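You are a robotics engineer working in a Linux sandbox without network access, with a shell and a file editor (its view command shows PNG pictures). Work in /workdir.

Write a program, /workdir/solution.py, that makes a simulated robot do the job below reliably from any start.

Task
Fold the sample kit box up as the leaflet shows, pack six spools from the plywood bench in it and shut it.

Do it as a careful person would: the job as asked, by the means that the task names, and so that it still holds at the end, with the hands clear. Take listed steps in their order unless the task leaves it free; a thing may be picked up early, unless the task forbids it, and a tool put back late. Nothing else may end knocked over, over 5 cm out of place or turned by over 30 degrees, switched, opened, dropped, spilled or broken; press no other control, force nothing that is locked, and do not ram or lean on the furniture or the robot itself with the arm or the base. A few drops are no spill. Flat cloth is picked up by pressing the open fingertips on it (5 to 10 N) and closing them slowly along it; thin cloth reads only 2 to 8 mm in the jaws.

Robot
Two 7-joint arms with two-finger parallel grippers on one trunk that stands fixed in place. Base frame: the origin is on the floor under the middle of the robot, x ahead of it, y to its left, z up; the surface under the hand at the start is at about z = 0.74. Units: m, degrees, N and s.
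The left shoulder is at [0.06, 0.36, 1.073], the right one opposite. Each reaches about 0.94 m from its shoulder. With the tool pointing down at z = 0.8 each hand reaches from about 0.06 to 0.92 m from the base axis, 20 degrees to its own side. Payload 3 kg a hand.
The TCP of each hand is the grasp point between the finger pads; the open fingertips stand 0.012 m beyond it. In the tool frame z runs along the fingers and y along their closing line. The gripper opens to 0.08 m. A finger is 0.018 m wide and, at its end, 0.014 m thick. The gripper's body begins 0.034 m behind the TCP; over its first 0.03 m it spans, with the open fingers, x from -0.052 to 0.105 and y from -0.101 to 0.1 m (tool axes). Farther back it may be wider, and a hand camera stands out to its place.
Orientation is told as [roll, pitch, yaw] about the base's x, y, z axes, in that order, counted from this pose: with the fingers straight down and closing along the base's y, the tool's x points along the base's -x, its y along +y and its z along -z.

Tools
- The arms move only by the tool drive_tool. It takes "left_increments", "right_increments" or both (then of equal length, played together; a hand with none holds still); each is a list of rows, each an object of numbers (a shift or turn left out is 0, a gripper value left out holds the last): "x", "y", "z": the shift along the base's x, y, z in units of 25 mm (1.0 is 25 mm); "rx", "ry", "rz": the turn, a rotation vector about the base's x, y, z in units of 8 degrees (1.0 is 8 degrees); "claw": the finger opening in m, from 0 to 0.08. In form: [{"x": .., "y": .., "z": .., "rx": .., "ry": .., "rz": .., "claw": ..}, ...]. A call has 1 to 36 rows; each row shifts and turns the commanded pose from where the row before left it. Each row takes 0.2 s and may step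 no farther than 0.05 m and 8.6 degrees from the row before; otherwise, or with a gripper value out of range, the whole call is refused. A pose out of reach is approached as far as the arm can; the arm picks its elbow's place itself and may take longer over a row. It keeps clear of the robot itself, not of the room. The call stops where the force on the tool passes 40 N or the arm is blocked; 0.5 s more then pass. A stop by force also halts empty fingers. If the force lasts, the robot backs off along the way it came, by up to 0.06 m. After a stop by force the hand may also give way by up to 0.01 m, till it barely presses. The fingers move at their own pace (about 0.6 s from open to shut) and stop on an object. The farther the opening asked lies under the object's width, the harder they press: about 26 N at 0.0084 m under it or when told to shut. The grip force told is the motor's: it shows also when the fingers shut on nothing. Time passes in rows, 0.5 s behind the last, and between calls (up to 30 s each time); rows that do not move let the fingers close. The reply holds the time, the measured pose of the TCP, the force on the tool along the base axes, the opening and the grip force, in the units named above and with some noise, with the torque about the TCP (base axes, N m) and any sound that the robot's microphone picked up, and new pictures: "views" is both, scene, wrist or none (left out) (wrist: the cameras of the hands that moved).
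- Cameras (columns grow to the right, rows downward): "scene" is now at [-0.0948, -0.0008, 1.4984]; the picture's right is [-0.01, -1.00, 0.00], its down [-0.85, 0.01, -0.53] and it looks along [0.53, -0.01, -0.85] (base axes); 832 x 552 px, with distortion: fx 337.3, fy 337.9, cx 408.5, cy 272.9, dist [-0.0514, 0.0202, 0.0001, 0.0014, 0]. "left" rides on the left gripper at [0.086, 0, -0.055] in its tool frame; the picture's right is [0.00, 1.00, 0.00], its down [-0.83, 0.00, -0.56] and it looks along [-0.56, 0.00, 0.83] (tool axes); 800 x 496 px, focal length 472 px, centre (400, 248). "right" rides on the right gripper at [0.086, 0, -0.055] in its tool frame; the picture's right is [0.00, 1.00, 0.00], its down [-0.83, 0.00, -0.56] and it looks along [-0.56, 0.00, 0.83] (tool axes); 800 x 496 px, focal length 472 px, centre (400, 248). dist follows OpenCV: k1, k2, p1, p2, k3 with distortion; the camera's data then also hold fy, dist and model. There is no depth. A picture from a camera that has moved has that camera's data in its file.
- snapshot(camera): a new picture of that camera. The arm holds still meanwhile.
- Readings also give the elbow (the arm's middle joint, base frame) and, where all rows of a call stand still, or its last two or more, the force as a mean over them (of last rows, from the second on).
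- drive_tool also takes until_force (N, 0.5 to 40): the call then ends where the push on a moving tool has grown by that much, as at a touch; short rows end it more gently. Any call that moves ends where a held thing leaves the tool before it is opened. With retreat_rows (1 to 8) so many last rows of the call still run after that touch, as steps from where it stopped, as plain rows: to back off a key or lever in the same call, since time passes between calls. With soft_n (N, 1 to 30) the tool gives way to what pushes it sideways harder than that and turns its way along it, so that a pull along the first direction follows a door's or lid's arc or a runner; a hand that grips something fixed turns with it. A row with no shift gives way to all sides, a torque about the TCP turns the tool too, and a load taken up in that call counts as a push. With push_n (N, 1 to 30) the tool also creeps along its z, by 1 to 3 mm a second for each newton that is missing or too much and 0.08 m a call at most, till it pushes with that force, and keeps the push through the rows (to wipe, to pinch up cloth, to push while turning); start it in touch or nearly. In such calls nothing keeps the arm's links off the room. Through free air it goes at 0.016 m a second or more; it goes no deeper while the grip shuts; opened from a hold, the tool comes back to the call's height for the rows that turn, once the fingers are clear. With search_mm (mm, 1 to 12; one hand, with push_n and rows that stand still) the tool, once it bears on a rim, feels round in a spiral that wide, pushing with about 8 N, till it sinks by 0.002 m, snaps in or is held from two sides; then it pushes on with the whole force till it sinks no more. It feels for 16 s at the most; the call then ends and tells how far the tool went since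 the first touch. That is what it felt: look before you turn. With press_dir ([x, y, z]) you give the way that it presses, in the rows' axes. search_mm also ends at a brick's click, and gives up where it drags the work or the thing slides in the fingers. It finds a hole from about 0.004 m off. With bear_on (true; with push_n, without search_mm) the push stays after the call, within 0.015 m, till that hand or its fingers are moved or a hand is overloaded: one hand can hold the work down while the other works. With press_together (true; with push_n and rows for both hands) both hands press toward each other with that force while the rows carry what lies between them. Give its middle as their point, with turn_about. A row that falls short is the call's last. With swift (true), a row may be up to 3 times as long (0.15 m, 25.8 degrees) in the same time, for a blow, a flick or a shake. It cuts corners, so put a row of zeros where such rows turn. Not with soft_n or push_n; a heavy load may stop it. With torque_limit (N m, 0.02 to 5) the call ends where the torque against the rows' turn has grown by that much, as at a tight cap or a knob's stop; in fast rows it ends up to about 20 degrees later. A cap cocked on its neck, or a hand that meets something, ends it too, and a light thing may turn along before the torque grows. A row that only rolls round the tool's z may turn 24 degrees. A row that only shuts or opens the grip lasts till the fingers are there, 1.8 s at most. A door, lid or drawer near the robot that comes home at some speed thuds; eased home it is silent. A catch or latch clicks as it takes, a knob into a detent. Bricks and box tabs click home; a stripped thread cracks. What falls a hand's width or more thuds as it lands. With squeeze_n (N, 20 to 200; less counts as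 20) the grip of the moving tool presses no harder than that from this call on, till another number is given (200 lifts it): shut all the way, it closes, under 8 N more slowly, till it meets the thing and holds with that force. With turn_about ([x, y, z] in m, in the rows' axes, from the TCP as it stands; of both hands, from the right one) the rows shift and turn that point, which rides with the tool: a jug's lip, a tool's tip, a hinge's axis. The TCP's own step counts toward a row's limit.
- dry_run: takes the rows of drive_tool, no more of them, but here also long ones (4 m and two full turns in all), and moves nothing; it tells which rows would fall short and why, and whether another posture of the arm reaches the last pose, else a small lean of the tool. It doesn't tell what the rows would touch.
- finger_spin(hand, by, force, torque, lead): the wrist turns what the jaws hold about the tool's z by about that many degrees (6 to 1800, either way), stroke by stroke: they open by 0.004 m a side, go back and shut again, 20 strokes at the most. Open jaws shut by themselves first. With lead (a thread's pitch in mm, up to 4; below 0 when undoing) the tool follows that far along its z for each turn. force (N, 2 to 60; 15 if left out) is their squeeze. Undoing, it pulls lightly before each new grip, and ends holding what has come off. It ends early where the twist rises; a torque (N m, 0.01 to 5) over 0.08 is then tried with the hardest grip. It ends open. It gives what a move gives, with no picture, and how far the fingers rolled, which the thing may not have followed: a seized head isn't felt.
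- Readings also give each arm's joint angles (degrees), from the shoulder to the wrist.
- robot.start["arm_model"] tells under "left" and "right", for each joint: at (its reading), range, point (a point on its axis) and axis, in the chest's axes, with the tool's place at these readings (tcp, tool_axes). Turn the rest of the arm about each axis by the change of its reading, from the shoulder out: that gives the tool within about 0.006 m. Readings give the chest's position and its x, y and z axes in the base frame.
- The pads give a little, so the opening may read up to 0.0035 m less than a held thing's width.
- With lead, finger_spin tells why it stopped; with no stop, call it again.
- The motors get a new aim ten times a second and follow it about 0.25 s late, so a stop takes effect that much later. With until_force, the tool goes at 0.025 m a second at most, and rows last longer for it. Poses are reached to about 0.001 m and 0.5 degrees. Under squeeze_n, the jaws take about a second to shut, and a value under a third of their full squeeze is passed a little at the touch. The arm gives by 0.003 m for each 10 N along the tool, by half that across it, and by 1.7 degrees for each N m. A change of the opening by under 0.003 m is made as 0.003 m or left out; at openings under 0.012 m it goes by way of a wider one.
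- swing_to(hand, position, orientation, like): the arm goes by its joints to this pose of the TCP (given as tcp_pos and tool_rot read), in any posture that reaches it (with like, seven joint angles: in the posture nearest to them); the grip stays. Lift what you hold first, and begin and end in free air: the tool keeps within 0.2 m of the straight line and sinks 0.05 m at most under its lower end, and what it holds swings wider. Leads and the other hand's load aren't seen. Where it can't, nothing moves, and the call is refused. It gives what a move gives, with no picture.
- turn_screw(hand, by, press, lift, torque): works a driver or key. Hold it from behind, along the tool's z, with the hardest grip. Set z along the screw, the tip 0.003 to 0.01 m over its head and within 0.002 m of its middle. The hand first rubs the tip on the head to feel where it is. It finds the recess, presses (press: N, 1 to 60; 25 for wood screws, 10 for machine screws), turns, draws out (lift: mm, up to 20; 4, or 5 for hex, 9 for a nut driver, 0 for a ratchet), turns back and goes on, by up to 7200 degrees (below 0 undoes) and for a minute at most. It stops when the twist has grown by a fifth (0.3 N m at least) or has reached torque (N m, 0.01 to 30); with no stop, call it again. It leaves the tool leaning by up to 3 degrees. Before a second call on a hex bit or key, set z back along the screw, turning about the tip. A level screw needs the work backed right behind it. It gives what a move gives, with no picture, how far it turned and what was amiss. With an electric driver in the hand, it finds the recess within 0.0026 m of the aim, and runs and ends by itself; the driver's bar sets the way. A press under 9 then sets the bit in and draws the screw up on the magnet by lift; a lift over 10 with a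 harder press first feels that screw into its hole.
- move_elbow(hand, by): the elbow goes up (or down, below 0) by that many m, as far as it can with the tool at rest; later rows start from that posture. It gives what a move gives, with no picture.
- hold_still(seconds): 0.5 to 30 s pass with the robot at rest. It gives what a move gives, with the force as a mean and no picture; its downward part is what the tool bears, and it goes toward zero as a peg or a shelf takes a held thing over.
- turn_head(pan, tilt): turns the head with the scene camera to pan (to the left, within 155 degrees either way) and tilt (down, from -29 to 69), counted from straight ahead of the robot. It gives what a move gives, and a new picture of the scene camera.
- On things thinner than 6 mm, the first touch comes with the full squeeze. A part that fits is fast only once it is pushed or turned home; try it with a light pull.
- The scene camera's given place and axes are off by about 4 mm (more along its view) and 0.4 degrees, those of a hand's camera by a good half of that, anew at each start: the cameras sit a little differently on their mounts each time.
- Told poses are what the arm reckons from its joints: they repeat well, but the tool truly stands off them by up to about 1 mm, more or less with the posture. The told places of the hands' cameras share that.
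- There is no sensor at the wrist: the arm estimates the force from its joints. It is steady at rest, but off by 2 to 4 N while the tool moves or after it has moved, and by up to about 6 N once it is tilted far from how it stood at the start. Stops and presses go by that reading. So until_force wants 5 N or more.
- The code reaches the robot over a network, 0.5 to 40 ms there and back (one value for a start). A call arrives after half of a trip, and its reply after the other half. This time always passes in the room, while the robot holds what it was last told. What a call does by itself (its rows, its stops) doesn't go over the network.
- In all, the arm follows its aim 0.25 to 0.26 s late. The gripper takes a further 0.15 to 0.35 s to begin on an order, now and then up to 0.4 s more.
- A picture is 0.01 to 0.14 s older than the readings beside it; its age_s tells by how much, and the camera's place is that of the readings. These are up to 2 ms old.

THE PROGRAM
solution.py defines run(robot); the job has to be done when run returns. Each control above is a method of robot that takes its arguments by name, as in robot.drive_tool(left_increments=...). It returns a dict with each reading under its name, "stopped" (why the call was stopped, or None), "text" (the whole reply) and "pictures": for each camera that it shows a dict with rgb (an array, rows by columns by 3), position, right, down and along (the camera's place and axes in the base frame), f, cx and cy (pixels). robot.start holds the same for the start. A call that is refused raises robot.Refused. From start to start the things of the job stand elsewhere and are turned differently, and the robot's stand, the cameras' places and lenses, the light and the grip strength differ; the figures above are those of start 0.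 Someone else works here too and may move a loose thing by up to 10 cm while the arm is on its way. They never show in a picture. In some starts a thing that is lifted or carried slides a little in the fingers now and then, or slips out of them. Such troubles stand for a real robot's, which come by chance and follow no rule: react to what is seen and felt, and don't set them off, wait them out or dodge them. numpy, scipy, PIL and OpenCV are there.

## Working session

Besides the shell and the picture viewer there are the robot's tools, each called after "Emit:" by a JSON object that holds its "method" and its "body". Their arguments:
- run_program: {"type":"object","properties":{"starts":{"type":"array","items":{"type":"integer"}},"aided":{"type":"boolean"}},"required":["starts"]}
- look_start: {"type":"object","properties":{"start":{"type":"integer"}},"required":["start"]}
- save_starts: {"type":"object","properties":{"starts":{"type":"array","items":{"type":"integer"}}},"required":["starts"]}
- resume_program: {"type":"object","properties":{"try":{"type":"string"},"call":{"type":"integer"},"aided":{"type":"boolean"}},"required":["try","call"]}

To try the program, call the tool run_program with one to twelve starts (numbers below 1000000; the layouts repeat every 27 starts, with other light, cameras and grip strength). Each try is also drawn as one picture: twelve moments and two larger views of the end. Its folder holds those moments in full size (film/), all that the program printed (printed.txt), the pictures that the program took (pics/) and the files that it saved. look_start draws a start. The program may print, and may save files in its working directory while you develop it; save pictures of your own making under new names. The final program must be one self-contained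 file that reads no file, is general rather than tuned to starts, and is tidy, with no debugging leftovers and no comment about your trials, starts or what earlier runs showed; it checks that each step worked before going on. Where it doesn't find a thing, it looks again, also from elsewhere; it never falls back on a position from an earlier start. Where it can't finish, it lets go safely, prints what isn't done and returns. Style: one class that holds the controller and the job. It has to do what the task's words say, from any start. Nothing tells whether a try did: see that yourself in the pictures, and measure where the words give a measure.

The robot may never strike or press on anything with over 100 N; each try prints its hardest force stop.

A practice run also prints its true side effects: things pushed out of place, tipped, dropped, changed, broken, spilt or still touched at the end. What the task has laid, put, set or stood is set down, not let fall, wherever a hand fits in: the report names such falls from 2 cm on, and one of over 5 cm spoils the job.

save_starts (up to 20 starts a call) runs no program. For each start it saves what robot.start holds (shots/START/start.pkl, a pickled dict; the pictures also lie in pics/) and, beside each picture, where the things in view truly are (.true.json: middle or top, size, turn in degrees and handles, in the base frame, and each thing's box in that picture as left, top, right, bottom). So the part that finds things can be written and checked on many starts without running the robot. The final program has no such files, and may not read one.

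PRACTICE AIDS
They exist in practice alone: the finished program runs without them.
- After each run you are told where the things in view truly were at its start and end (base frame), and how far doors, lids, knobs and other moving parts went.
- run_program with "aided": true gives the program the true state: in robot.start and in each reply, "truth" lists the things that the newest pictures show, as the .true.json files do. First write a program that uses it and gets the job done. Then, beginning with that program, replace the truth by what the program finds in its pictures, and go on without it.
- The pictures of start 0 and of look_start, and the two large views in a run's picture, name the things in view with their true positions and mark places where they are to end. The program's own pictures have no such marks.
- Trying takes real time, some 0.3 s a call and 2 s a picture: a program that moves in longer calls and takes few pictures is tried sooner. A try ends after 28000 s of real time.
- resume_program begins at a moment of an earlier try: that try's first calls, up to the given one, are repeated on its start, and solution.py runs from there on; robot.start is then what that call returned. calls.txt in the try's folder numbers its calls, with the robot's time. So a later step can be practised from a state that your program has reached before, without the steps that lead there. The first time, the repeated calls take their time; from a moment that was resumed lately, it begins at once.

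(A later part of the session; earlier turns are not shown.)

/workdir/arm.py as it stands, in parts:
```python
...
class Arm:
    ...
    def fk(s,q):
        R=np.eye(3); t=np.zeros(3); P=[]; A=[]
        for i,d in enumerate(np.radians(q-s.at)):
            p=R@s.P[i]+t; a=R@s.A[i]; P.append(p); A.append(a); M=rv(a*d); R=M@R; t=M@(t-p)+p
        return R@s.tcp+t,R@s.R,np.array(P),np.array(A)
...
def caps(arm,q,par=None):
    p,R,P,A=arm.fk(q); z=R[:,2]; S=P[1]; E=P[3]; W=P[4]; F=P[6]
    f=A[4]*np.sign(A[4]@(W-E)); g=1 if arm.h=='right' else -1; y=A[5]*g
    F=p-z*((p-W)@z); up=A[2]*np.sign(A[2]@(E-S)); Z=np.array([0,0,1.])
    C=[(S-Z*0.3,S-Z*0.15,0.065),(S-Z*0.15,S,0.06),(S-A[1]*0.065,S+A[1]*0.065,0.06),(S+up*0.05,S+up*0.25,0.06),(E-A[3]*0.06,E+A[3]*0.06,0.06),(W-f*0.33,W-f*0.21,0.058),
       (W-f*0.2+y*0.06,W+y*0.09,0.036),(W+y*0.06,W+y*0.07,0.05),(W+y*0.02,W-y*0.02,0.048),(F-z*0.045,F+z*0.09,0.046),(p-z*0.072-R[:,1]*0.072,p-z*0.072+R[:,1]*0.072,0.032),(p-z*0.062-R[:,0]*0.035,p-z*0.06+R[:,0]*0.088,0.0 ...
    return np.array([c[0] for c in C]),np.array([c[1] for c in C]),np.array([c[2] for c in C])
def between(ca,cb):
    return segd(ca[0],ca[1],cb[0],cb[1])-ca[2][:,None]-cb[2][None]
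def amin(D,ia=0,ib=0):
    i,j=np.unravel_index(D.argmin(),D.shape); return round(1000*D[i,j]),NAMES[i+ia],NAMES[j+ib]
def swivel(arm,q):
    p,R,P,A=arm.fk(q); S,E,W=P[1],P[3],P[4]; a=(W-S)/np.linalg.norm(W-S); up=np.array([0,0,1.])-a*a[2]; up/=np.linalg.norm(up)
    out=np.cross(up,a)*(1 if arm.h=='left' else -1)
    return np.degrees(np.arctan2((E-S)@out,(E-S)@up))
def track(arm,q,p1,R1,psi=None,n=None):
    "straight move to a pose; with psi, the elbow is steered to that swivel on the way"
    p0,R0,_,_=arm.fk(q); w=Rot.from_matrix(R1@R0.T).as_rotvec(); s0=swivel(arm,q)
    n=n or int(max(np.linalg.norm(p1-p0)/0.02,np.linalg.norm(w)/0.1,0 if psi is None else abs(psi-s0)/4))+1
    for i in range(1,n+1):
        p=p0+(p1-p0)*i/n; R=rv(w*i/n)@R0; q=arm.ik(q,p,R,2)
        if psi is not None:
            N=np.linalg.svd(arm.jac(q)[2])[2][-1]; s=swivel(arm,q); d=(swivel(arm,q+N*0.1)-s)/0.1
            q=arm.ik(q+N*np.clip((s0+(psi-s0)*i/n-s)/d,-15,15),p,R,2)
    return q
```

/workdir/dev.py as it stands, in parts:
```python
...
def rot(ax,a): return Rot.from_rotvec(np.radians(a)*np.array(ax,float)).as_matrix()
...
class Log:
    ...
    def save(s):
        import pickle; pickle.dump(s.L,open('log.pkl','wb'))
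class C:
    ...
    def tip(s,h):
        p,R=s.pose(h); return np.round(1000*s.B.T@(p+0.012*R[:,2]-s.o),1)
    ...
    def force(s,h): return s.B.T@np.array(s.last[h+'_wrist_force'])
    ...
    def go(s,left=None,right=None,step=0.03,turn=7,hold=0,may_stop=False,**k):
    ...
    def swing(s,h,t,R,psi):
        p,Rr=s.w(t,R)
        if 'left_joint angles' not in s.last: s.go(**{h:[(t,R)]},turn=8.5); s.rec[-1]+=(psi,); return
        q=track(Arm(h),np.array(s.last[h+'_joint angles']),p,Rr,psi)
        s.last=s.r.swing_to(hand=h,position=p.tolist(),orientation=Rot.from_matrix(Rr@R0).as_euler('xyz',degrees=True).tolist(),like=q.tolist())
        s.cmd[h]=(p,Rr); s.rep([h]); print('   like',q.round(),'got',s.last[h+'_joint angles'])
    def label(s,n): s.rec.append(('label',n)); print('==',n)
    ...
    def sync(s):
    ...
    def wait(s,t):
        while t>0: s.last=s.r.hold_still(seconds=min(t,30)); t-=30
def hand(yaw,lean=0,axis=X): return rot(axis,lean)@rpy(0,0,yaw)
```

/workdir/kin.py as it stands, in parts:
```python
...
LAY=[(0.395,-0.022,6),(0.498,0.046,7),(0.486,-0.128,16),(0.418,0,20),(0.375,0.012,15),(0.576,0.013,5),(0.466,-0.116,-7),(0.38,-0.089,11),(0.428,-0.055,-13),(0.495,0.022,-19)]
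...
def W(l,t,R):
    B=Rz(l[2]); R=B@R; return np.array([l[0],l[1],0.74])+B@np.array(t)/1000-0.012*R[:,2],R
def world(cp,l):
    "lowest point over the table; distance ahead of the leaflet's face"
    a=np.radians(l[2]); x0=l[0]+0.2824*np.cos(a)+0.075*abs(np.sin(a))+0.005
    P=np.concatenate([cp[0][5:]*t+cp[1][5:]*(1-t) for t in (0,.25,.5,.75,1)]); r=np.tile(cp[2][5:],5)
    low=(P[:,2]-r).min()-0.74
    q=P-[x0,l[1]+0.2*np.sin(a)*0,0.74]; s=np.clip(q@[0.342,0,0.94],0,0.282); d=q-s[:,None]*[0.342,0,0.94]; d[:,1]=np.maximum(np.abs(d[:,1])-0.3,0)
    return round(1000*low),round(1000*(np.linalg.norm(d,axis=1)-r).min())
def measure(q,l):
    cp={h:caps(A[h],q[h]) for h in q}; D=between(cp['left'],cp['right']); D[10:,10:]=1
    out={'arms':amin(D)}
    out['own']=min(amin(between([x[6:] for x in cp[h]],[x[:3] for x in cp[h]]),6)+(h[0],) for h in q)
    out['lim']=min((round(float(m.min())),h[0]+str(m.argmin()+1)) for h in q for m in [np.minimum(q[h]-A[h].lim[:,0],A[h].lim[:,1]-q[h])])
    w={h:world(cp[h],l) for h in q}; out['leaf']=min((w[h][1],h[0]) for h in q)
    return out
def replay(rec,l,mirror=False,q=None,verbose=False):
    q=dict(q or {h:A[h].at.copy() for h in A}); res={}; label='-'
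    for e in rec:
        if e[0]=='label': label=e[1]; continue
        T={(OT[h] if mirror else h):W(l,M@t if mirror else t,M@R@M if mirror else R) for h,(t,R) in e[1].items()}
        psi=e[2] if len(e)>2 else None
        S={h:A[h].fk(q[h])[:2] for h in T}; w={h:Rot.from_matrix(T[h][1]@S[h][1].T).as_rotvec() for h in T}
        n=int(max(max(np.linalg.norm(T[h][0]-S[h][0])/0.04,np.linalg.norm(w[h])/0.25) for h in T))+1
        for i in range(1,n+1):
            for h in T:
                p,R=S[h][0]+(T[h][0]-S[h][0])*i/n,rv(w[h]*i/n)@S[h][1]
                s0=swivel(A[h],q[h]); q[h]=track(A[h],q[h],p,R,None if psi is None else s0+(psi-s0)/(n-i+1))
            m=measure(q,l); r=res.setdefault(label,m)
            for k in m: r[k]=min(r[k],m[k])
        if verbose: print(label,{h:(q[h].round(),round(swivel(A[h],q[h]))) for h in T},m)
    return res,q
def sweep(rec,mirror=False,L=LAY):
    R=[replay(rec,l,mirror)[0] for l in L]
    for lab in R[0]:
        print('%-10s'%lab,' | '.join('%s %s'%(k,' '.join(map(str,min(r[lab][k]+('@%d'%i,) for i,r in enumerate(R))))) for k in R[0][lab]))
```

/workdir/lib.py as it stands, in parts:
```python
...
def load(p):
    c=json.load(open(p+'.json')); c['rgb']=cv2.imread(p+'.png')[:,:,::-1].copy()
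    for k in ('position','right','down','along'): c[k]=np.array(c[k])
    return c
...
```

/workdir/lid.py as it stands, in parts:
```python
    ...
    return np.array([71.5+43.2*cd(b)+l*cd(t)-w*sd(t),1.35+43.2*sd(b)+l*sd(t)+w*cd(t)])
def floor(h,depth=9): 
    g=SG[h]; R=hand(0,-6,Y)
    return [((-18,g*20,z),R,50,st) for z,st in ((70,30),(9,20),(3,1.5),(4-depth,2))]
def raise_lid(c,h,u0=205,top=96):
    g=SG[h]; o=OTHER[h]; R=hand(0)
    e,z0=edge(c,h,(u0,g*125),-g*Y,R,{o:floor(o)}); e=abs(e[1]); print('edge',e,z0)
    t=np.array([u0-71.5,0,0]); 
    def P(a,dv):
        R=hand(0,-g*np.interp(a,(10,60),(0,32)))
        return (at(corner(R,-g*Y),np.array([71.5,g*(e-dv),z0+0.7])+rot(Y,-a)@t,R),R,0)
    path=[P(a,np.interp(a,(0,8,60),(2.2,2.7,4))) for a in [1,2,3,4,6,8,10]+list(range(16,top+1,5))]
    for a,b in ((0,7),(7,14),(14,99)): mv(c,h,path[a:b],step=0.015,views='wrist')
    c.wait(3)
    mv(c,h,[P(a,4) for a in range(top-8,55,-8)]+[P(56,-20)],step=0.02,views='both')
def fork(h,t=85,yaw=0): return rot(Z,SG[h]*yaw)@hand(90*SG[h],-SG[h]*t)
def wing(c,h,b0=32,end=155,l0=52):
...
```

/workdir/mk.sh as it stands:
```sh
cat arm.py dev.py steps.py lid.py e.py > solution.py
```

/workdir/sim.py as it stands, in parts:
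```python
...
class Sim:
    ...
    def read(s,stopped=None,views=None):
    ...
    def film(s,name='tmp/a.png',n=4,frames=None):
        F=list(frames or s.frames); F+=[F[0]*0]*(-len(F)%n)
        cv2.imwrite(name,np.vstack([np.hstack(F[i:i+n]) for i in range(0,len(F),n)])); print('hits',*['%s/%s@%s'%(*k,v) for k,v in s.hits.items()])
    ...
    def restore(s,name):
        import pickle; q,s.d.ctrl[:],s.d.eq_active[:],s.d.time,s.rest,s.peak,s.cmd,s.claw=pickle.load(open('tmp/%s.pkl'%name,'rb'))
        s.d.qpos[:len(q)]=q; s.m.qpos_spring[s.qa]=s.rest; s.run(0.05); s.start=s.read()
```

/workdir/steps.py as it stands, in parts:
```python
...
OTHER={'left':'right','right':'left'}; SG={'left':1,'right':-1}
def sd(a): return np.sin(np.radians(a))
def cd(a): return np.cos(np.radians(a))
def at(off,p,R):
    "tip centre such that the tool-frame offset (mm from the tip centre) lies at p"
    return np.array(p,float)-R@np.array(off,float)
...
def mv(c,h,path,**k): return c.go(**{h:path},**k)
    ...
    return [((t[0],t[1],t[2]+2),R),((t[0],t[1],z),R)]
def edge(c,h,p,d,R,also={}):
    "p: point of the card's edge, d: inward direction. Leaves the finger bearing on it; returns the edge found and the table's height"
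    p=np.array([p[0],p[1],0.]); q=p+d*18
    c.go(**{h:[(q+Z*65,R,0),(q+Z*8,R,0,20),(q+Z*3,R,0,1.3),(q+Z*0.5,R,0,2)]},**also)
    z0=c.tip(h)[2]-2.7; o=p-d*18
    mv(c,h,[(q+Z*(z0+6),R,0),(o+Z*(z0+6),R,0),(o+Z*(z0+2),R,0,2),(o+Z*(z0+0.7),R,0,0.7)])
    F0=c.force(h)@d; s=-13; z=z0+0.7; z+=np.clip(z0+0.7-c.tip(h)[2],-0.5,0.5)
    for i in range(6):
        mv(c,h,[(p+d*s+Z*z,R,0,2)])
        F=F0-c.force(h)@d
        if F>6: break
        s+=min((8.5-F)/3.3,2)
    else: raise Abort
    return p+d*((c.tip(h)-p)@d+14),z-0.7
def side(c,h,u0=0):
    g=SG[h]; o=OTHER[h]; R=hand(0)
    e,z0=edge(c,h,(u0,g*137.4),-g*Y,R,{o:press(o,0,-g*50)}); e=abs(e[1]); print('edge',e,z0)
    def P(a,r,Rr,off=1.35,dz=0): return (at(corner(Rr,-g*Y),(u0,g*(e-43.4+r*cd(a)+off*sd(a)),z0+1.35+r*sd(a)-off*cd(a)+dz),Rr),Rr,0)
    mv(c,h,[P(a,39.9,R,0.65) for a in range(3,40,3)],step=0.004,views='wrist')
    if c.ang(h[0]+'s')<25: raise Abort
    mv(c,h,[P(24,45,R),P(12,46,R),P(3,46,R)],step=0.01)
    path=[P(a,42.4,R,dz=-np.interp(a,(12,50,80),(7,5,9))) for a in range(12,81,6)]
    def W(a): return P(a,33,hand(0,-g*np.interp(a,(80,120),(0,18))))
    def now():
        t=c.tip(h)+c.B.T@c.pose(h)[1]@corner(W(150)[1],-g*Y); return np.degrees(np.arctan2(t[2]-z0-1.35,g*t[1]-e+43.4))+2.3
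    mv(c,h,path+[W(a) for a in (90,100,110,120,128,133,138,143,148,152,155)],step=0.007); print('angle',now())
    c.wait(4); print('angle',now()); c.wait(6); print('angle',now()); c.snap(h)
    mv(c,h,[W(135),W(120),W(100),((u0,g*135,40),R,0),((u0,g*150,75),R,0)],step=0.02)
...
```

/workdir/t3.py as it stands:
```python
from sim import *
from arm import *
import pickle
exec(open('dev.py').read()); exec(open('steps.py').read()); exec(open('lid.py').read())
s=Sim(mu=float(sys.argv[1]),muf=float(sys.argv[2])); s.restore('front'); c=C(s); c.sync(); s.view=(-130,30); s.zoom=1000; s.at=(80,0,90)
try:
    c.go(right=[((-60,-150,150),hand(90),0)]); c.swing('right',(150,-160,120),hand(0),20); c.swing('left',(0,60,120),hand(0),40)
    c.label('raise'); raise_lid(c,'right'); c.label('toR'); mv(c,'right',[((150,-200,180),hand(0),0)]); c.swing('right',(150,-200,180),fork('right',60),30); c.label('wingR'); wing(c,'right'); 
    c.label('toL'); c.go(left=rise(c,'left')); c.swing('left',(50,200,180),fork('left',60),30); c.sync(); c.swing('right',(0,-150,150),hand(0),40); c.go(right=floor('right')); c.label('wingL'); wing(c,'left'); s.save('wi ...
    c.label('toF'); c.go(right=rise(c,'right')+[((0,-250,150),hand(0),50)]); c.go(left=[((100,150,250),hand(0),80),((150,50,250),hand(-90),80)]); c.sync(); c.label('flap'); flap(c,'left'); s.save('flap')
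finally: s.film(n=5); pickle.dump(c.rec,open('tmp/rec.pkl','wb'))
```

```bash
cd /workdir
cat >> arm.py <<'E'
def solve(arm,p,R,psi):
    "the posture (elbow at swivel psi, wrist unflipped) that reaches the pose"
    q=track(arm,arm.at.copy(),p-R[:,2]*0.21+[0,0,-0.21],arm.R,psi)
    for _ in range(3):
        p0,R0,P,A=arm.fk(q); z=R[:,2]; f=A[4]*np.sign(A[4]@(P[4]-P[3]))
        y=np.cross(f,z); y/=np.linalg.norm(y)
        y0=A[5]*np.sign(A[5]@np.cross(f,R0[:,2])); q[4]+=np.degrees(np.arctan2(A[4]@np.cross(y0,y),y0@y))
        p0,R0,P,A=arm.fk(q); q[5]+=np.degrees(np.arctan2(A[5]@np.cross(R0[:,2],z),R0[:,2]@z))
        p0,R0,P,A=arm.fk(q); q[6]+=np.degrees(np.arctan2(A[6]@np.cross(R0[:,0],R[:,0]),R0[:,0]@R[:,0]))
        q=track(arm,q,p,R,psi)
    mid=arm.lim.mean(1)
    return (q-mid+180)%360-180+mid
E
cat > k2.py <<'E'
from kin import *
exec(open('dev.py').read()); exec(open('steps.py').read()); exec(open('lid.py').read())
for l in (LAY[0],LAY[5],LAY[7],LAY[9]):
  for h in ('right',):
    g=SG[h]
    for t,R in (((150,g*150,70),fork(h,70,25)),((85,g*110,95),fork(h,85,0))):
        for psi in (-20,0,20,40,60):
            p,Rr=W(l,t,R); q=solve(A[h],p,Rr,psi); cp=caps(A[h],q)
            print(l,t,psi,q.round(),round(swivel(A[h],q)),np.linalg.norm(A[h].fk(q)[0]-p).round(4),amin(between([x[6:] for x in cp],[x[:3] for x in cp]),6),world(cp,l))
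E
python3 k2.py
```

```text
(0.395, -0.022, 6) (150, -150, 70) -20 [ 41.  35. -35. 135. 117.  80.  23.] -20 0.0 (273, 'l6', 'l2') (42, 83)
(0.395, -0.022, 6) (150, -150, 70) 0 [  -3.   57.   -0.  117.  -76.  -68. -174.] 0 0.0 (246, 'plate', 'base') (5, 83)
(0.395, -0.022, 6) (150, -150, 70) 20 [-28.  36.  34. 132. 100.  47.  13.] 20 0.0 (282, 'l6', 'l2') (42, 83)
(0.395, -0.022, 6) (150, -150, 70) 40 [-48.  50.  55. 132.  91.  30.  11.] 40 0.0 (267, 'l6', 'l2') (42, 83)
(0.395, -0.022, 6) (150, -150, 70) 60 [-60.  66.  66. 133.  77.  13.  15.] 60 0.0 (257, 'l6', 'l2') (42, 83)
(0.395, -0.022, 6) (85, -110, 95) -20 [ 34.  40. -31. 130.  97. 103.  16.] -20 0.0 (298, 'l6', 'base') (47, 113)
(0.395, -0.022, 6) (85, -110, 95) 0 [  3.  35.  -0. 130.  86.  86.  16.] 0 0.0 (298, 'l6', 'base') (47, 113)
(0.395, -0.022, 6) (85, -110, 95) 20 [-27.  40.  31. 130.  75.  69.  18.] 20 0.0 (295, 'l6', 'base') (47, 113)
(0.395, -0.022, 6) (85, -110, 95) 40 [-48.  52.  50. 132.  61.  53.  24.] 40 0.0 (273, 'l6', 'l2') (47, 113)
(0.395, -0.022, 6) (85, -110, 95) 60 [-61.  68.  61. 134.  40.  40.  36.] 60 0.0 (258, 'l6', 'l2') (47, 113)
(0.576, 0.013, 5) (150, -150, 70) -20 [ 29.  51. -25.  99. 115.  71.  40.] -20 0.0 (400, 'plate', 'l2') (42, 86)
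(0.576, 0.013, 5) (150, -150, 70) 0 [  8.  48.  -0.  98. 102.  58.  36.] 0 0.0 (420, 'plate', 'l2') (42, 86)
(0.576, 0.013, 5) (150, -150, 70) 20 [-12.  52.  25.  97.  88.  44.  35.] 20 0.0 (410, 'plate', 'l2') (42, 86)
(0.576, 0.013, 5) (150, -150, 70) 40 [-28.  61.  46.  98.  72.  30.  37.] 40 0.0 (394, 'plate', 'l2') (42, 86)
(0.576, 0.013, 5) (150, -150, 70) 60 [-39.  74.  61. 101.  45.  18.  50.] 60 0.0 (368, 'plate', 'l2') (42, 86)
(0.576, 0.013, 5) (85, -110, 95) -20 [ 24.  56. -24.  94. 103.  99.  35.] -20 0.0 (415, 'plate', 'l2') (47, 115)
(0.576, 0.013, 5) (85, -110, 95) 0 [ 5. 52. -0. 94. 88. 86. 34.] 0 0.0 (428, 'plate', 'l2') (47, 115)
(0.576, 0.013, 5) (85, -110, 95) 20 [-14.  56.  24.  94.  72.  72.  36.] 20 0.0 (413, 'plate', 'l2') (47, 115)
(0.576, 0.013, 5) (85, -110, 95) 40 [-29.  64.  44.  96.  55.  60.  41.] 40 0.0 (392, 'plate', 'l2') (47, 115)
(0.576, 0.013, 5) (85, -110, 95) 60 [-41.  77.  59.  98.  34.  50.  51.] 60 0.0 (368, 'plate', 'l2') (47, 115)
(0.38, -0.089, 11) (150, -150, 70) -20 [ 32.  36. -34. 133. 105.  84.  21.] -20 0.0 (281, 'l6', 'l2') (42, 67)
(0.38, -0.089, 11) (150, -150, 70) 0 [ -2.  30.  -0. 132.  95.  67.  19.] 0 0.0 (295, 'l6', 'base') (42, 67)
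(0.38, -0.089, 11) (150, -150, 70) 20 [-36.  36.  34. 132.  85.  50.  19.] 20 0.0 (284, 'l6', 'l2') (42, 67)
(0.38, -0.089, 11) (150, -150, 70) 40 [-56.  50.  55. 133.  71.  34.  23.] 40 0.0 (262, 'l6', 'l2') (42, 67)
(0.38, -0.089, 11) (150, -150, 70) 60 [-68.  66.  65. 136.  46.  18.  37.] 60 0.0 (244, 'l6', 'l2') (42, 67)
(0.38, -0.089, 11) (85, -110, 95) -20 [ 26.  41. -30. 127.  85. 106.  14.] -20 0.0 (282, 'hand', 'base') (47, 102)
(0.38, -0.089, 11) (85, -110, 95) 0 [ -4.  36.  -0. 127.  74.  90.  16.] 0 0.0 (282, 'hand', 'base') (47, 102)
(0.38, -0.089, 11) (85, -110, 95) 20 [-35.  41.  30. 129.  62.  74.  22.] 20 0.0 (282, 'hand', 'base') (47, 102)
(0.38, -0.089, 11) (85, -110, 95) 40 [-56.  53.  50. 131.  46.  60.  31.] 40 0.0 (282, 'hand', 'base') (47, 102)
(0.38, -0.089, 11) (85, -110, 95) 60 [-69.  69.  60. 133.  25.  49.  45.] 60 0.0 (262, 'plate', 'l2') (47, 102)
(0.495, 0.022, -19) (150, -150, 70) -20 [ 50.  34. -36. 139. 146.  69.  24.] -20 0.0 (245, 'l7', 'base') (42, 196)
(0.495, 0.022, -19) (150, -150, 70) 0 [   4.   54.   -0.  129.  -41.  -73. -183.] 0 0.0 (205, 'cap', 'base') (13, 196)
(0.495, 0.022, -19) (150, -150, 70) 20 [-27.  35.  35. 134. 137.  45.  -4.] 20 0.0 (245, 'l7', 'base') (42, 196)
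(0.495, 0.022, -19) (150, -150, 70) 40 [-48.  50.  54. 131. 136.  32. -20.] 40 0.0 (245, 'l7', 'base') (42, 196)
(0.495, 0.022, -19) (150, -150, 70) 60 [-60.  68.  63. 127. 143.  20. -43.] 60 0.0 (240, 'l7', 'l2') (42, 196)
(0.495, 0.022, -19) (85, -110, 95) -20 [ 42.  37. -32. 138. 126.  95.  19.] -20 0.0 (259, 'l6', 'base') (47, 201)
(0.495, 0.022, -19) (85, -110, 95) 0 [   5.   62.   -0.  117.  -66.  -84. -179.] 0 0.0 (228, 'plate', 'base') (-25, 201)
(0.495, 0.022, -19) (85, -110, 95) 20 [-25.  38.  32. 135. 107.  63.   6.] 20 0.0 (273, 'l6', 'l2') (47, 201)
(0.495, 0.022, -19) (85, -110, 95) 40 [-46.  51.  52. 134.  98.  46.   2.] 40 0.0 (259, 'l6', 'l2') (47, 201)
(0.495, 0.022, -19) (85, -110, 95) 60 [-58.  68.  63. 133.  88.  29.   1.] 60 0.0 (254, 'l6', 'l2') (47, 201)
```

```bash
cd /workdir && python3 - <<'E'
s=open('arm.py').read()
s=s.replace("y0=A[5]*np.sign(A[5]@np.cross(f,R0[:,2]));","y0=A[5]*np.sign(arm.A[5]@np.cross(arm.P[4]-arm.P[3],arm.R[:,2]));")
open('arm.py','w').write(s)
s=open('dev.py').read()
s=s.replace("q=track(Arm(h),np.array(s.last[h+'_joint angles']),p,Rr,psi)","q=solve(Arm(h),p,Rr,psi)")
open('dev.py','w').write(s)
s=open('kin.py').read()
s=s.replace("        S={h:A[h].fk","""        if psi is not None:
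            (h,(p,R)),=T.items(); q0=q[h]; q1=solve(A[h],p,R,psi); n=int(np.abs(q1-q0).max()/12)+1
            for i in range(1,n+1):
                q[h]=q0+(q1-q0)*i/n; m=measure(q,l); r=res.setdefault(label,m)
                for k in m: r[k]=min(r[k],m[k])
            if verbose: print(label,'swing',h,q[h].round(),m)
            continue
        S={h:A[h].fk""")
open('kin.py','w').write(s)
s=open('steps.py').read()
a=s.index('def edge'); b=s.index('def side')
s=s[:a]+'''def edge(c,h,p,d,R,also={},force=5.5):
    "p: point of the card's edge, d: inward direction. Leaves the finger bearing on it; returns the edge found and the table's height"
    p=np.array([p[0],p[1],0.]); o=p-d*19
    c.go(**{h:[(o+Z*65,R,0),(o+Z*8,R,0,20),(o+Z*2,R,0,1.5),(o-Z*2,R,0,0.8)]},**also)
    z0=c.tip(h)[2]; z=z0-0.5
    mv(c,h,[(o+d+Z*z,R,0)])
    F0=c.force(h)@d; s=-14
    for i in range(7):
        mv(c,h,[(p+d*s+Z*z,R,0,2)])
        F=F0-c.force(h)@d
        if F>force: break
        s+=min((force+2.5-F)/3.3,2)
    else: raise Abort
    return p+d*((c.tip(h)-p)@d+14),z-0.5
'''+s[b:]
open('steps.py','w').write(s)
s=open('lid.py').read()
s=s.replace("R=hand(0,-6,Y)\n    return [((-18,g*20,z),R,50,st)","R=hand(0,-6,Y)\n    return [((u,g*20,z),R,70,st)").replace("def floor(h,depth=9): ","def floor(h,u=0,depth=10): ")
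s=s.replace("u0=205","u0=215").replace("np.interp(a,(0,8,60),(2.2,2.7,4))) for a in [1,2,3,4,6,8,10]","np.interp(a,(0,10,30),(2.7,4,5))) for a in [0,2,4,7,10]").replace("z0+0.7])+rot","z0+0.6])+rot").replace("((0,7),(7,14),(14,99))","((0,10),(10,99))").replace("P(a,4) for","P(a,5) for")
open('lid.py','w').write(s)
s=open('t3.py').read()
s=s.replace("fork('right',60),30","fork('right',60),15").replace("fork('left',60),30","fork('left',60),15").replace("hand(0),40)","hand(0),20)")
open('t3.py','w').write(s)
E
python3 t3.py 0.5 1.0 > tmp/o1.txt; grep -v '^t' tmp/o1.txt | cut -c1-200 | head -13;  tail -1 tmp/o1.txt; python3 -c "
from kin import *
rec=pickle.load(open('tmp/rec.pkl','rb')); sweep(rec)"
```

```text
== raise
edge 123.69999999999999 -1.0
    BOX [0.3929, -0.0171, 0.7413] -83.48 t0.1, BW=28.5, FW=87.8, IN=80.3, LID=8.2, TOP=82.6, lbe=88.2, lfe=89.4, ls=92.2, rbe=88.2, rfe=89.4, rlw=9.9, rs=91.6
    BOX [0.3903, -0.0177, 0.7413] -85.48 t0.1, BW=82.9, FW=87.9, IN=80.4, LID=8.3, TOP=82.9, lbe=89.3, lfe=89.4, ls=92.2, rbe=89.4, rfe=89.4, rlw=26.4, rs=91.5
    BOX [0.3915, -0.0189, 0.7412] -84.09 t0.0, BW=41.5, FW=87.7, IN=79.3, TOP=82.4, lbe=88.4, lfe=89.4, ls=92.1, rbe=88.1, rfe=89.4, rlw=8.3, rs=91.8
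== toR
== wingR
    BOX [0.3911, -0.0198, 0.7412] -84.42 t0.0, BW=85.3, FW=87.7, IN=79.4, LID=7.0, TOP=82.4, lbe=89.3, lfe=89.4, ls=92.1, rbe=89.3, rfe=89.4, rlw=14.6, rs=91.9
    BOX [0.3917, -0.0196, 0.7412] -83.97 t0.1, BW=90.7, FW=87.6, IN=79.2, LID=7.3, TOP=81.8, lbe=90.1, lfe=89.4, ls=92.1, rbe=90.1, rfe=89.4, rlw=79.9, rs=92.0
    BOX [0.3916, -0.0184, 0.7412] -84.07 t0.0, BW=84.7, FW=87.7, IN=79.3, LID=6.7, TOP=82.0, lbe=89.3, lfe=89.4, ls=92.2, rbe=89.4, rfe=89.4, rlw=123.5, rs=91.9
    BOX [0.3911, -0.0166, 0.7412] -83.33 t0.0, BW=84.8, FW=87.7, IN=79.4, LID=5.2, TOP=82.0, lbe=89.3, lfe=89.5, ls=92.2, rbe=89.4, rfe=89.4, rlw=144.0, rs=91.5
    BOX [0.3909, -0.016, 0.7412] -82.99 t0.0, BW=85.1, FW=87.7, IN=79.3, LID=4.9, TOP=82.1, lbe=89.3, lfe=89.5, ls=92.2, rbe=89.4, rfe=89.4, rlw=143.6, rs=91.3
    BOX [0.391, -0.0164, 0.7412] -82.96 t0.0, BW=47.8, FW=87.7, IN=79.3, TOP=82.2, lbe=89.3, lfe=89.5, ls=92.2, rbe=89.4, rfe=89.4, rlw=87.1, rs=91.2
hits left_body/right_body@188.5 right_body/rlw@255.4
-          arms 77 l7 plate @2 | own 114 plate l2 r @7 | lim 2 r4 @7 | leaf 109 r @3
raise      arms 67 l7 plate @2 | own 78 plate l2 r @8 | lim -15 l1 @4 | leaf 15 r @3
toR        arms 135 l7 plate @2 | own 155 plate l2 r @8 | lim -15 l1 @4 | leaf 38 r @3
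wingR      arms 88 hand l7 @0 | own 169 plate l2 l @4 | lim -15 l1 @4 | leaf 1 r @3
toL        arms 112 hand plate @7 | own 67 l6 l2 l @4 | lim -22 r1 @4 | leaf 80 r @3
wingL      arms 53 fore plate @7 | own 93 l6 l2 l @4 | lim -22 r1 @4 | leaf 4 l @9
toF        arms 81 elbow plate @7 | own 96 l6 l2 r @8 | lim -20 r1 @0 | leaf 75 l @9
flap       arms -20 l6 plate @6 | own -89 hand l1 l @5 | lim -11791 l3 @6 | leaf 48 l @0
```

```bash
cd /workdir && python3 - <<'E'
s=open('arm.py').read()
s=s.replace("""    return (q-mid+180)%360-180+mid""","""    Q=[(k-mid+180)%360-180+mid for k in (q,q*[1,-1,1,1,1,1,1]+[180,0,180,0,0,0,0])]
    return min(Q,key=lambda k:max(abs(k[0]),abs(k[2])))""")
open('arm.py','w').write(s)
E
python3 -c "
from kin import *
rec=pickle.load(open('tmp/rec.pkl','rb')); sweep(rec); sweep(rec,L=LAY[:1])"; grep -n -A12 '== wingR' tmp/o1.txt | grep '^[0-9]*-t'
```

```text
-          arms 77 l7 plate @2 | own 114 plate l2 r @7 | lim 2 r4 @7 | leaf 109 r @3
raise      arms 67 l7 plate @2 | own 78 plate l2 r @8 | lim 1 l7 @4 | leaf 15 r @3
toR        arms 135 l7 plate @2 | own 155 plate l2 r @8 | lim 1 l7 @4 | leaf 38 r @3
wingR      arms 88 hand l7 @0 | own 169 plate l2 l @4 | lim 1 l7 @4 | leaf 1 r @3
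toL        arms 112 hand plate @7 | own 67 l6 l2 l @4 | lim -21 r1 @0 | leaf 80 r @3
wingL      arms 53 fore plate @7 | own 93 l6 l2 l @4 | lim -21 r1 @0 | leaf 4 l @9
toF        arms 81 elbow plate @7 | own 96 l6 l2 r @8 | lim -20 r1 @0 | leaf 75 l @9
flap       arms -20 l6 plate @6 | own -89 hand l1 l @5 | lim -11791 l3 @6 | leaf 48 l @0
-          arms 121 hand cap @0 | own 140 plate l2 r @0 | lim 8 r4 @0 | leaf 134 r @0
raise      arms 79 l7 hand @0 | own 136 plate l2 r @0 | lim 14 l7 @0 | leaf 33 r @0
toR        arms 153 l7 hand @0 | own 196 plate l2 l @0 | lim 14 l7 @0 | leaf 86 r @0
wingR      arms 88 hand l7 @0 | own 196 plate l2 l @0 | lim 14 l7 @0 | leaf 43 r @0
toL        arms 150 hand l7 @0 | own 114 plate l2 r @0 | lim -21 r1 @0 | leaf 119 r @0
wingL      arms 88 l7 hand @0 | own 136 l6 l2 l @0 | lim -21 r1 @0 | leaf 89 l @0
toF        arms 102 plate plate @0 | own 115 plate l2 r @0 | lim -20 r1 @0 | leaf 156 l @0
flap       arms 13 plate plate @0 | own 129 l6 l2 r @0 | lim 14 r4 @0 | leaf 48 l @0
21-t217.1 r tip[ 186.5 -110.    53.8] F[-0.  0.  0.] o0.0  
22-t220.2 r tip[  78.3 -109.9   96. ] F[2.6 0.4 0.1] o-0.2  
24-t223.9 r tip[ 66.3 -95.   95.7] F[ 3.3 -5.6 -2.1] o39.5  
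26-t226.2 r tip[ 62.2 -76.6  96.8] F[ 1.6 -8.9  0.8] o21.6  
28-t228.3 r tip[ 67.1 -69.4  96.9] F[ 2.3 -5.5  1. ] o14.6  
31-t236.3 r tip[  76.5 -134.6   96.5] F[ 0.  0. -0.] o80.0  
```

```bash
cd /workdir && cat > e.py <<'E'
def run(robot):
    c=C(robot,(0.4022,-0.0238),5.3); h='right'; o='left'; g=-1
    try:
        c.label('raise'); raise_lid(c,'right')
        mv(c,'right',[((150,-200,180),hand(0),0)],views='both'); c.swing('right',(150,-200,180),fork('right',60),15); c.sync()
        c.label('wingR'); wing(c,'right')
    except Abort: print('abort')
E
sh mk.sh
```

```text
(no output)
```

Emit:
{"method": "resume_program", "body": {"try": "028_start0", "call": 83, "aided": true}}

```text
start 0: the program ran to its end; ended at 263 s after 20 calls; force stops 0; side effects: kit box is still touched; picture: runs/031_start0/film.png
truly, at the start (base frame, m): sample kit box middle [0.395, -0.022, 0.741], turned -84.0 degrees; spool middle [0.489, 0.175, 0.752], turned -54.0 degrees; sample kit box inside top [0.397, -0.022, 0.743], turned -84.0 degrees; spool middle [0.514, -0.206, 0.752], turned 40.0 degrees; spool middle [0.347, -0.218, 0.752], turned -11.0 degrees; spool middle [0.319, 0.225, 0.752], turned -96.0 degrees; spool middle [0.241, 0.185, 0.752], turned -72.0 degrees; spool middle [0.353, -0.297, 0.752], turned 38.0 degrees; sample kit box left lid wing middle [0.568, 0.102, 0.741], turned to 0.0 degrees (shut 90.0, open 0.0); sample kit box left back ear middle [0.476, 0.102, 0.741], turned to 0.0 degrees (shut 90.0, open 0.0); sample kit box right lid wing middle [0.589, -0.109, 0.741], turned to 0.0 degrees (shut 90.0, open 0.0); sample kit box right back ear middle [0.499, -0.128, 0.741], turned to 0.0 degrees (shut 90.0, open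 0.0); sample kit box left side middle [0.383, 0.093, 0.741], turned to 0.0 degrees (shut 90.0, open 0.0); sample kit box lid middle [0.576, -0.004, 0.741], turned to 0.0 degrees (shut 90.0, open 0.0); sample kit box back wall middle [0.488, -0.013, 0.741], turned to -0.0 degrees (shut 90.0, open 0.0); sample kit box right side middle [0.407, -0.137, 0.741], turned to 0.0 degrees (shut 90.0, open 0.0)
truly, at the end (base frame, m): sample kit box middle [0.404, -0.025, 0.741], turned -85.0 degrees; spool middle [0.489, 0.175, 0.752], turned -54.0 degrees; sample kit box inside top [0.405, -0.025, 0.743], turned -85.0 degrees; spool middle [0.514, -0.206, 0.752], turned 40.0 degrees; spool middle [0.347, -0.218, 0.752], turned -11.0 degrees; spool middle [0.319, 0.225, 0.752], turned -96.0 degrees; spool middle [0.241, 0.185, 0.752], turned -72.0 degrees; spool middle [0.353, -0.297, 0.752], turned 38.0 degrees; sample kit box inner wall middle [0.339, -0.031, 0.763], turned to 88.4 degrees (shut 90.0, open 0.0); sample kit box front wall middle [0.332, -0.032, 0.763], turned to 89.3 degrees (shut 90.0, open 0.0); sample kit box left side middle [0.395, 0.068, 0.763], turned to 90.3 degrees (shut 90.0, open 0.0); sample kit box wall top middle [0.335, -0.032, 0.784], turned to 90.7 degrees (shut 90.0, open 0.0); sample kit box left back ear middle [0.467, 0.051, 0.763], turned to 85.0 degrees (shut 90.0, open 0.0); sample kit box back wall middle [0.496, -0.017, 0.745], turned to 9.2 degrees (shut 90.0, open 0.0); sample kit box right back ear middle [0.48, -0.088, 0.763], turned to 85.4 degrees (shut 90.0, open 0.0); sample kit box right side middle [0.412, -0.119, 0.763], turned to 89.3 degrees (shut 90.0, open 0.0)
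truly, parts that move: sample kit box left lid wing turns from 90 (shut) to 0 (open) degrees: 0 at the start, 0 to 0 on the way, 0 at the end; sample kit box left back ear turns from 90 (shut) to 0 (open) degrees: 0 at the start, 0 to 85 on the way, 85 at the end; sample kit box right lid wing turns from 90 (shut) to 0 (open) degrees: 0 at the start, 0 to 7.9 on the way, 0.1 at the end; sample kit box right back ear turns from 90 (shut) to 0 (open) degrees: 0 at the start, 0 to 85.4 on the way, 85.4 at the end; sample kit box left side turns from 90 (shut) to 0 (open) degrees: 0 at the start, 0 to 90.7 on the way, 90.3 at the end; sample kit box lid turns from 90 (shut) to 0 (open) degrees: 0 at the start, 0 to 0 on the way, -0 at the end; sample kit box back wall turns from 90 (shut) to 0 (open) degrees: -0 at the start, -0 to 23.3 on the way, 9.2 at the end; sample kit box right side turns from 90 (shut) to 0 (open) degrees: 0 at the start, 0 to 89.3 on the way, 89.3 at the end
20.9 l tip[ 0.1 20.4  3.7] F[-1.6  9.8 32. ] o70.4 r tip[ 214.6 -144.1    0.2] F[-1.1  0.8  2.6] o0.0 114 l7/plate
t221.6 r tip[ 214.3 -142.7    0.3] F[ 0.1  0.8 -0.4] o0.0 113 l7/plate
t222.5 r tip[ 215.2 -139.5    0. ] F[-0.8 -0.1  0.2] o0.0 110 l7/plate
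t223.2 r tip[ 214.9 -137.7    0.3] F[-0.7 -1.2 -0.6] o0.0 109 l7/plate
t224.0 r tip[ 214.9 -137.5    0.3] F[-1.3 -4.6  1.4] o0.0 108 l7/plate
t224.7 r tip[ 215.1 -137.2    0.3] F[-1.9 -6.4  2. ] o0.0 108 l7/plate
edge 123.19999999999999 -0.8
t227.4 r tip[ 188.6 -134.5   80.6] F[ 0.8 -4.7 -0.6] o0.0 129 l7/plate
    BOX [0.403, -0.023, 0.741] -84.0 t0, BW=23.3, FW=89.3, IN=88.3, TOP=90.7, lbe=84.3, ls=90.7, rbe=85.4, rlw=7.9
t230.3 r tip[  56.9 -130.4  135.2] F[-0.2  0.6  1.5] o0.0 78 l7/hand
    BOX [0.403, -0.024, 0.741] -84.0 t0, BW=9.2, FW=89.3, IN=88.3, TOP=90.7, lbe=85.0, ls=90.3, rbe=85.4, rs=89.3
t236.6 r tip[ 152.  -156.1  112.6] F[-1.2  0.5 -0.6] o0.0 154 l7/hand
    BOX [0.403, -0.024, 0.741] -84.0 t0, BW=9.2, FW=89.3, IN=88.3, TOP=90.7, lbe=85.0, ls=90.3, rbe=85.4, rs=89.3
t238.1 r tip[ 149.8 -200.6  180.2] F[ 0.1  1.2 -1.6] o0.0 151 l7/hand
    BOX [0.403, -0.024, 0.741] -84.0 t0, BW=9.2, FW=89.3, IN=88.3, TOP=90.7, lbe=85.0, ls=90.3, rbe=85.4, rs=89.3
t240.9 r tip[ 150.  -199.4  179.9] F[-1.6  0.5 -0.2] o0.0 229 l7/hand
   like [-40.  23.  42. 127.  55.  59.  44.] got [-39.7, 22.7, 40.9, 127.1, 55.6, 58.9, 44.1]
== wingR
t243.1 r tip[ 186.3 -109.7   54.1] F[-0.5  1.2  1.6] o0.0 126 l7/hand
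t246.2 r tip[  77.8 -110.4   96.3] F[0.9 1.3 0.8] o0.0 128 hand/l7
    BOX [0.403, -0.025, 0.741] -85.0 t0, BW=9.2, FW=89.3, IN=88.4, TOP=90.7, lbe=85.0, ls=90.3, rbe=85.4, rs=89.3
t249.9 r tip[ 65.5 -93.5  96.8] F[0.  1.5 0.9] o39.7 107 hand/l7
    BOX [0.403, -0.025, 0.741] -85.0 t0, BW=9.2, FW=89.3, IN=88.4, TOP=90.7, lbe=85.0, ls=90.3, rbe=85.4, rs=89.3
t252.2 r tip[ 61.2 -74.7  96.2] F[-0.9  0.7 -0.1] o21.8 88 hand/l7
    BOX [0.403, -0.025, 0.741] -85.0 t0, BW=9.2, FW=89.3, IN=88.4, TOP=90.7, lbe=85.0, ls=90.3, rbe=85.4, rs=89.3
t254.4 r tip[ 66.3 -69.3  96.1] F[-1.5  0.9  0.6] o12.5 87 hand/l7
    BOX [0.403, -0.025, 0.741] -85.0 t0, BW=9.2, FW=89.3, IN=88.4, TOP=90.7, lbe=85.0, ls=90.3, rbe=85.4, rs=89.3
    BOX [0.403, -0.025, 0.741] -85.0 t0, BW=9.2, FW=89.3, IN=88.4, TOP=90.7, lbe=85.0, ls=90.3, rbe=85.4, rs=89.3
t262.7 r tip[  76.2 -135.1   97.4] F[-0.4  1.7  0.9] o80.0 149 hand/l7
    BOX [0.404, -0.025, 0.741] -85.0 t0, BW=9.2, FW=89.3, IN=88.4, TOP=90.7, lbe=85.0, ls=90.3, rbe=85.4, rs=89.3
```

```bash
cd /workdir
python3 - <<'E'
s=open('/workdir/lid.py').read()
a=s.index('def raise_lid'); b=s.index('def fork')
s=s[:a]+'''def raise_lid(c,a,tilt=26,va=35):
    b=OTHER[a]; g=SG[a]; K=np.array([-72.85,0,0]); RA=hand(-90*g)
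    def B(phi,claw,dz=0,dv=0):
        T=rot(Y,-phi); return (K+T@(np.array([-42,-g*(94+dv),22+dz])-K),T@hand(0,20,Y),claw)
    def far(phi,t):
        return K+rot(Y,-phi)@(np.array([71.5,0,1.35])+211*np.array([cd(t),0,sd(t)])-K)
    def A(p,gap=80,over=24): return (np.array([p[0]-gap/2,g*va,p[2]-over]),RA,gap)
    p=B(0,30,70); c.swing(b,p[0],p[1],20); c.swing(a,(200,g*va,230),RA,20)
    c.go(**{b:[B(0,30,45),B(0,30),B(0,12),B(0,0),B(0,0),B(0,0),B(0,0)],a:[((200,g*va,230),RA,80)]},views='both')
    mv(c,b,[B(p,0,0.5) for p in np.linspace(0,tilt,7)],views='both')
    p=far(tilt,0)
    mv(c,a,[A(p+[12,0,40]),A(p+[12,0,-4]),A(p+[0,0,-4])],step=0.015,views='both')
    S=np.linspace(0,1,9)[1:]; T=[np.interp(s,(0,.125,.25,.5,1),(0,7,13,24.5,45)) for s in S]
    c.go(**{b:[B(tilt*(1-s),0,-4*s**3) for s in S],a:[A(far(tilt*(1-s),t)) for s,t in zip(S,T)]},step=0.01,views='both')
    mv(c,a,[A(far(0,t)+[4*np.interp(t,(45,90),(1,0.3)),0,0],np.interp(t,(60,100),(80,30))) for t in range(50,101,5)],step=0.015,views='both'); c.wait(4)
    mv(c,a,[A(far(0,t)+[3,0,0],30) for t in range(95,54,-8)],step=0.02,views='both')
    mv(c,b,[B(0,30),B(0,30),B(0,30),B(0,30,60)],views='both')
'''+s[b:]
open('/workdir/lid.py','w').write(s)
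E
cat > t3.py <<'E'
from sim import *
from arm import *
import pickle
exec(open('dev.py').read()); exec(open('steps.py').read()); exec(open('lid.py').read())
s=Sim(mu=float(sys.argv[1]),muf=float(sys.argv[2])); s.restore('front'); c=C(s); c.sync(); s.view=(-100,12); s.zoom=900; s.at=(100,0,130)
try:
    c.go(right=[((-60,-150,150),hand(90),0)]);  c.label('raise'); raise_lid(c,'right'); s.save('raised')
finally: s.film(n=4); pickle.dump(c.rec,open('tmp/rec.pkl','wb'))
E
python3 t3.py 0.5 1.0 | cut -c1-200;  python3 -c "
from kin import *
rec=pickle.load(open('tmp/rec.pkl','rb')); sweep(rec); sweep(rec,True)"
```

```text
t186.9 r tip[ -60. -150.  150.] F[ 0.  -0.1 -0. ] o0.0  
== raise
t188.4 l tip[-42.  94.  92.] F[-0.1  0.1  0. ] o30.0  
t190.9 r tip[200. -35. 230.] F[0.1 0.1 0. ] o0.0  
t193.0 l tip[-42.  94.  22.] F[-0.1 -0.1  0. ] o2.5 r tip[200. -35. 230.] F[-0. -0.  0.] o80.0  
    BOX [0.3941, -0.0202, 0.7414] -83.55 t0.0, FW=87.6, IN=79.3, TOP=81.7, lbe=87.7, lfe=89.3, ls=90.1, rbe=87.5, rfe=89.4, rs=91.9
t194.9 l tip[-55.   94.   33.7] F[-0.1  0.  -0.3] o2.5  
    BOX [0.3863, -0.021, 0.773] -83.53 t25.9, BW=-1.3, FW=87.6, IN=79.3, LID=-0.9, TOP=81.7, lbe=87.7, lfe=89.3, ls=89.7, rbe=87.5, rfe=89.4, rs=91.9
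t197.0 r tip[205.9 -35.  129. ] F[-0.1  0.   0. ] o80.0  
    BOX [0.3863, -0.021, 0.7729] -83.52 t25.9, BW=-1.3, FW=87.6, IN=79.3, LID=-0.9, TOP=81.7, lbe=87.7, lfe=89.3, ls=89.7, rbe=87.5, rfe=89.4, rs=91.9
t199.1 l tip[-41.9  93.9  22.1] F[ 0.6 -0.4 11.4] o2.7 r tip[180.9 -35.  126.3] F[ 1.2  0.  -0.8] o80.1  
    BOX [0.3921, -0.0216, 0.7457] -84.89 t2.7, BW=31.6, FLAP=2.1, FW=87.7, IN=79.3, LID=12.7, TOP=81.9, lbe=87.9, lfe=89.4, ls=92.2, rbe=87.5, rfe=89.4, rs=91.9
t204.0 r tip[ 23.9 -36.3 189.3] F[13.8 -6.5 11.2] o32.3  
    BOX [0.3762, -0.0274, 0.7471] -93.96 t3.7, BW=77.6, FLAP=-8.4, FW=87.6, IN=79.7, LID=20.9, TOP=82.0, lbe=89.3, lfe=89.4, ls=92.2, rbe=89.3, rfe=89.4, rs=92.0
t211.2 r tip[180.6 -35.  150.2] F[ 0.2  0.  -0.1] o30.0  
    BOX [0.3938, -0.0204, 0.7413] -83.82 t0.0, BW=42.6, FW=87.7, IN=79.4, LID=13.5, TOP=82.3, lbe=89.2, lfe=89.4, ls=90.1, rbe=88.7, rfe=89.4, rs=91.8
t212.7 l tip[-42.  94.  82.] F[-0.  0.  0.] o30.0  
    BOX [0.3938, -0.0204, 0.7413] -83.82 t0.0, BW=42.6, FW=87.7, IN=79.5, LID=13.6, TOP=82.3, lbe=89.2, lfe=89.3, ls=90.1, rbe=88.7, rfe=89.4, rs=91.8
hits FLAP/left_wrist@202.7
-          arms 192 plate l7 @9 | own 114 plate l2 r @7 | lim 2 r4 @7 | leaf 166 r @4
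raise      arms -14 l7 cap @7 | own 105 plate l2 l @4 | lim 0 r4 @5 | leaf 42 r @0
-          arms 154 l7 plate @2 | own 110 cap l2 l @4 | lim 2 l4 @4 | leaf 144 r @4
raise      arms 11 plate l7 @9 | own 64 plate l2 r @7 | lim 2 l4 @4 | leaf 43 l @6
```

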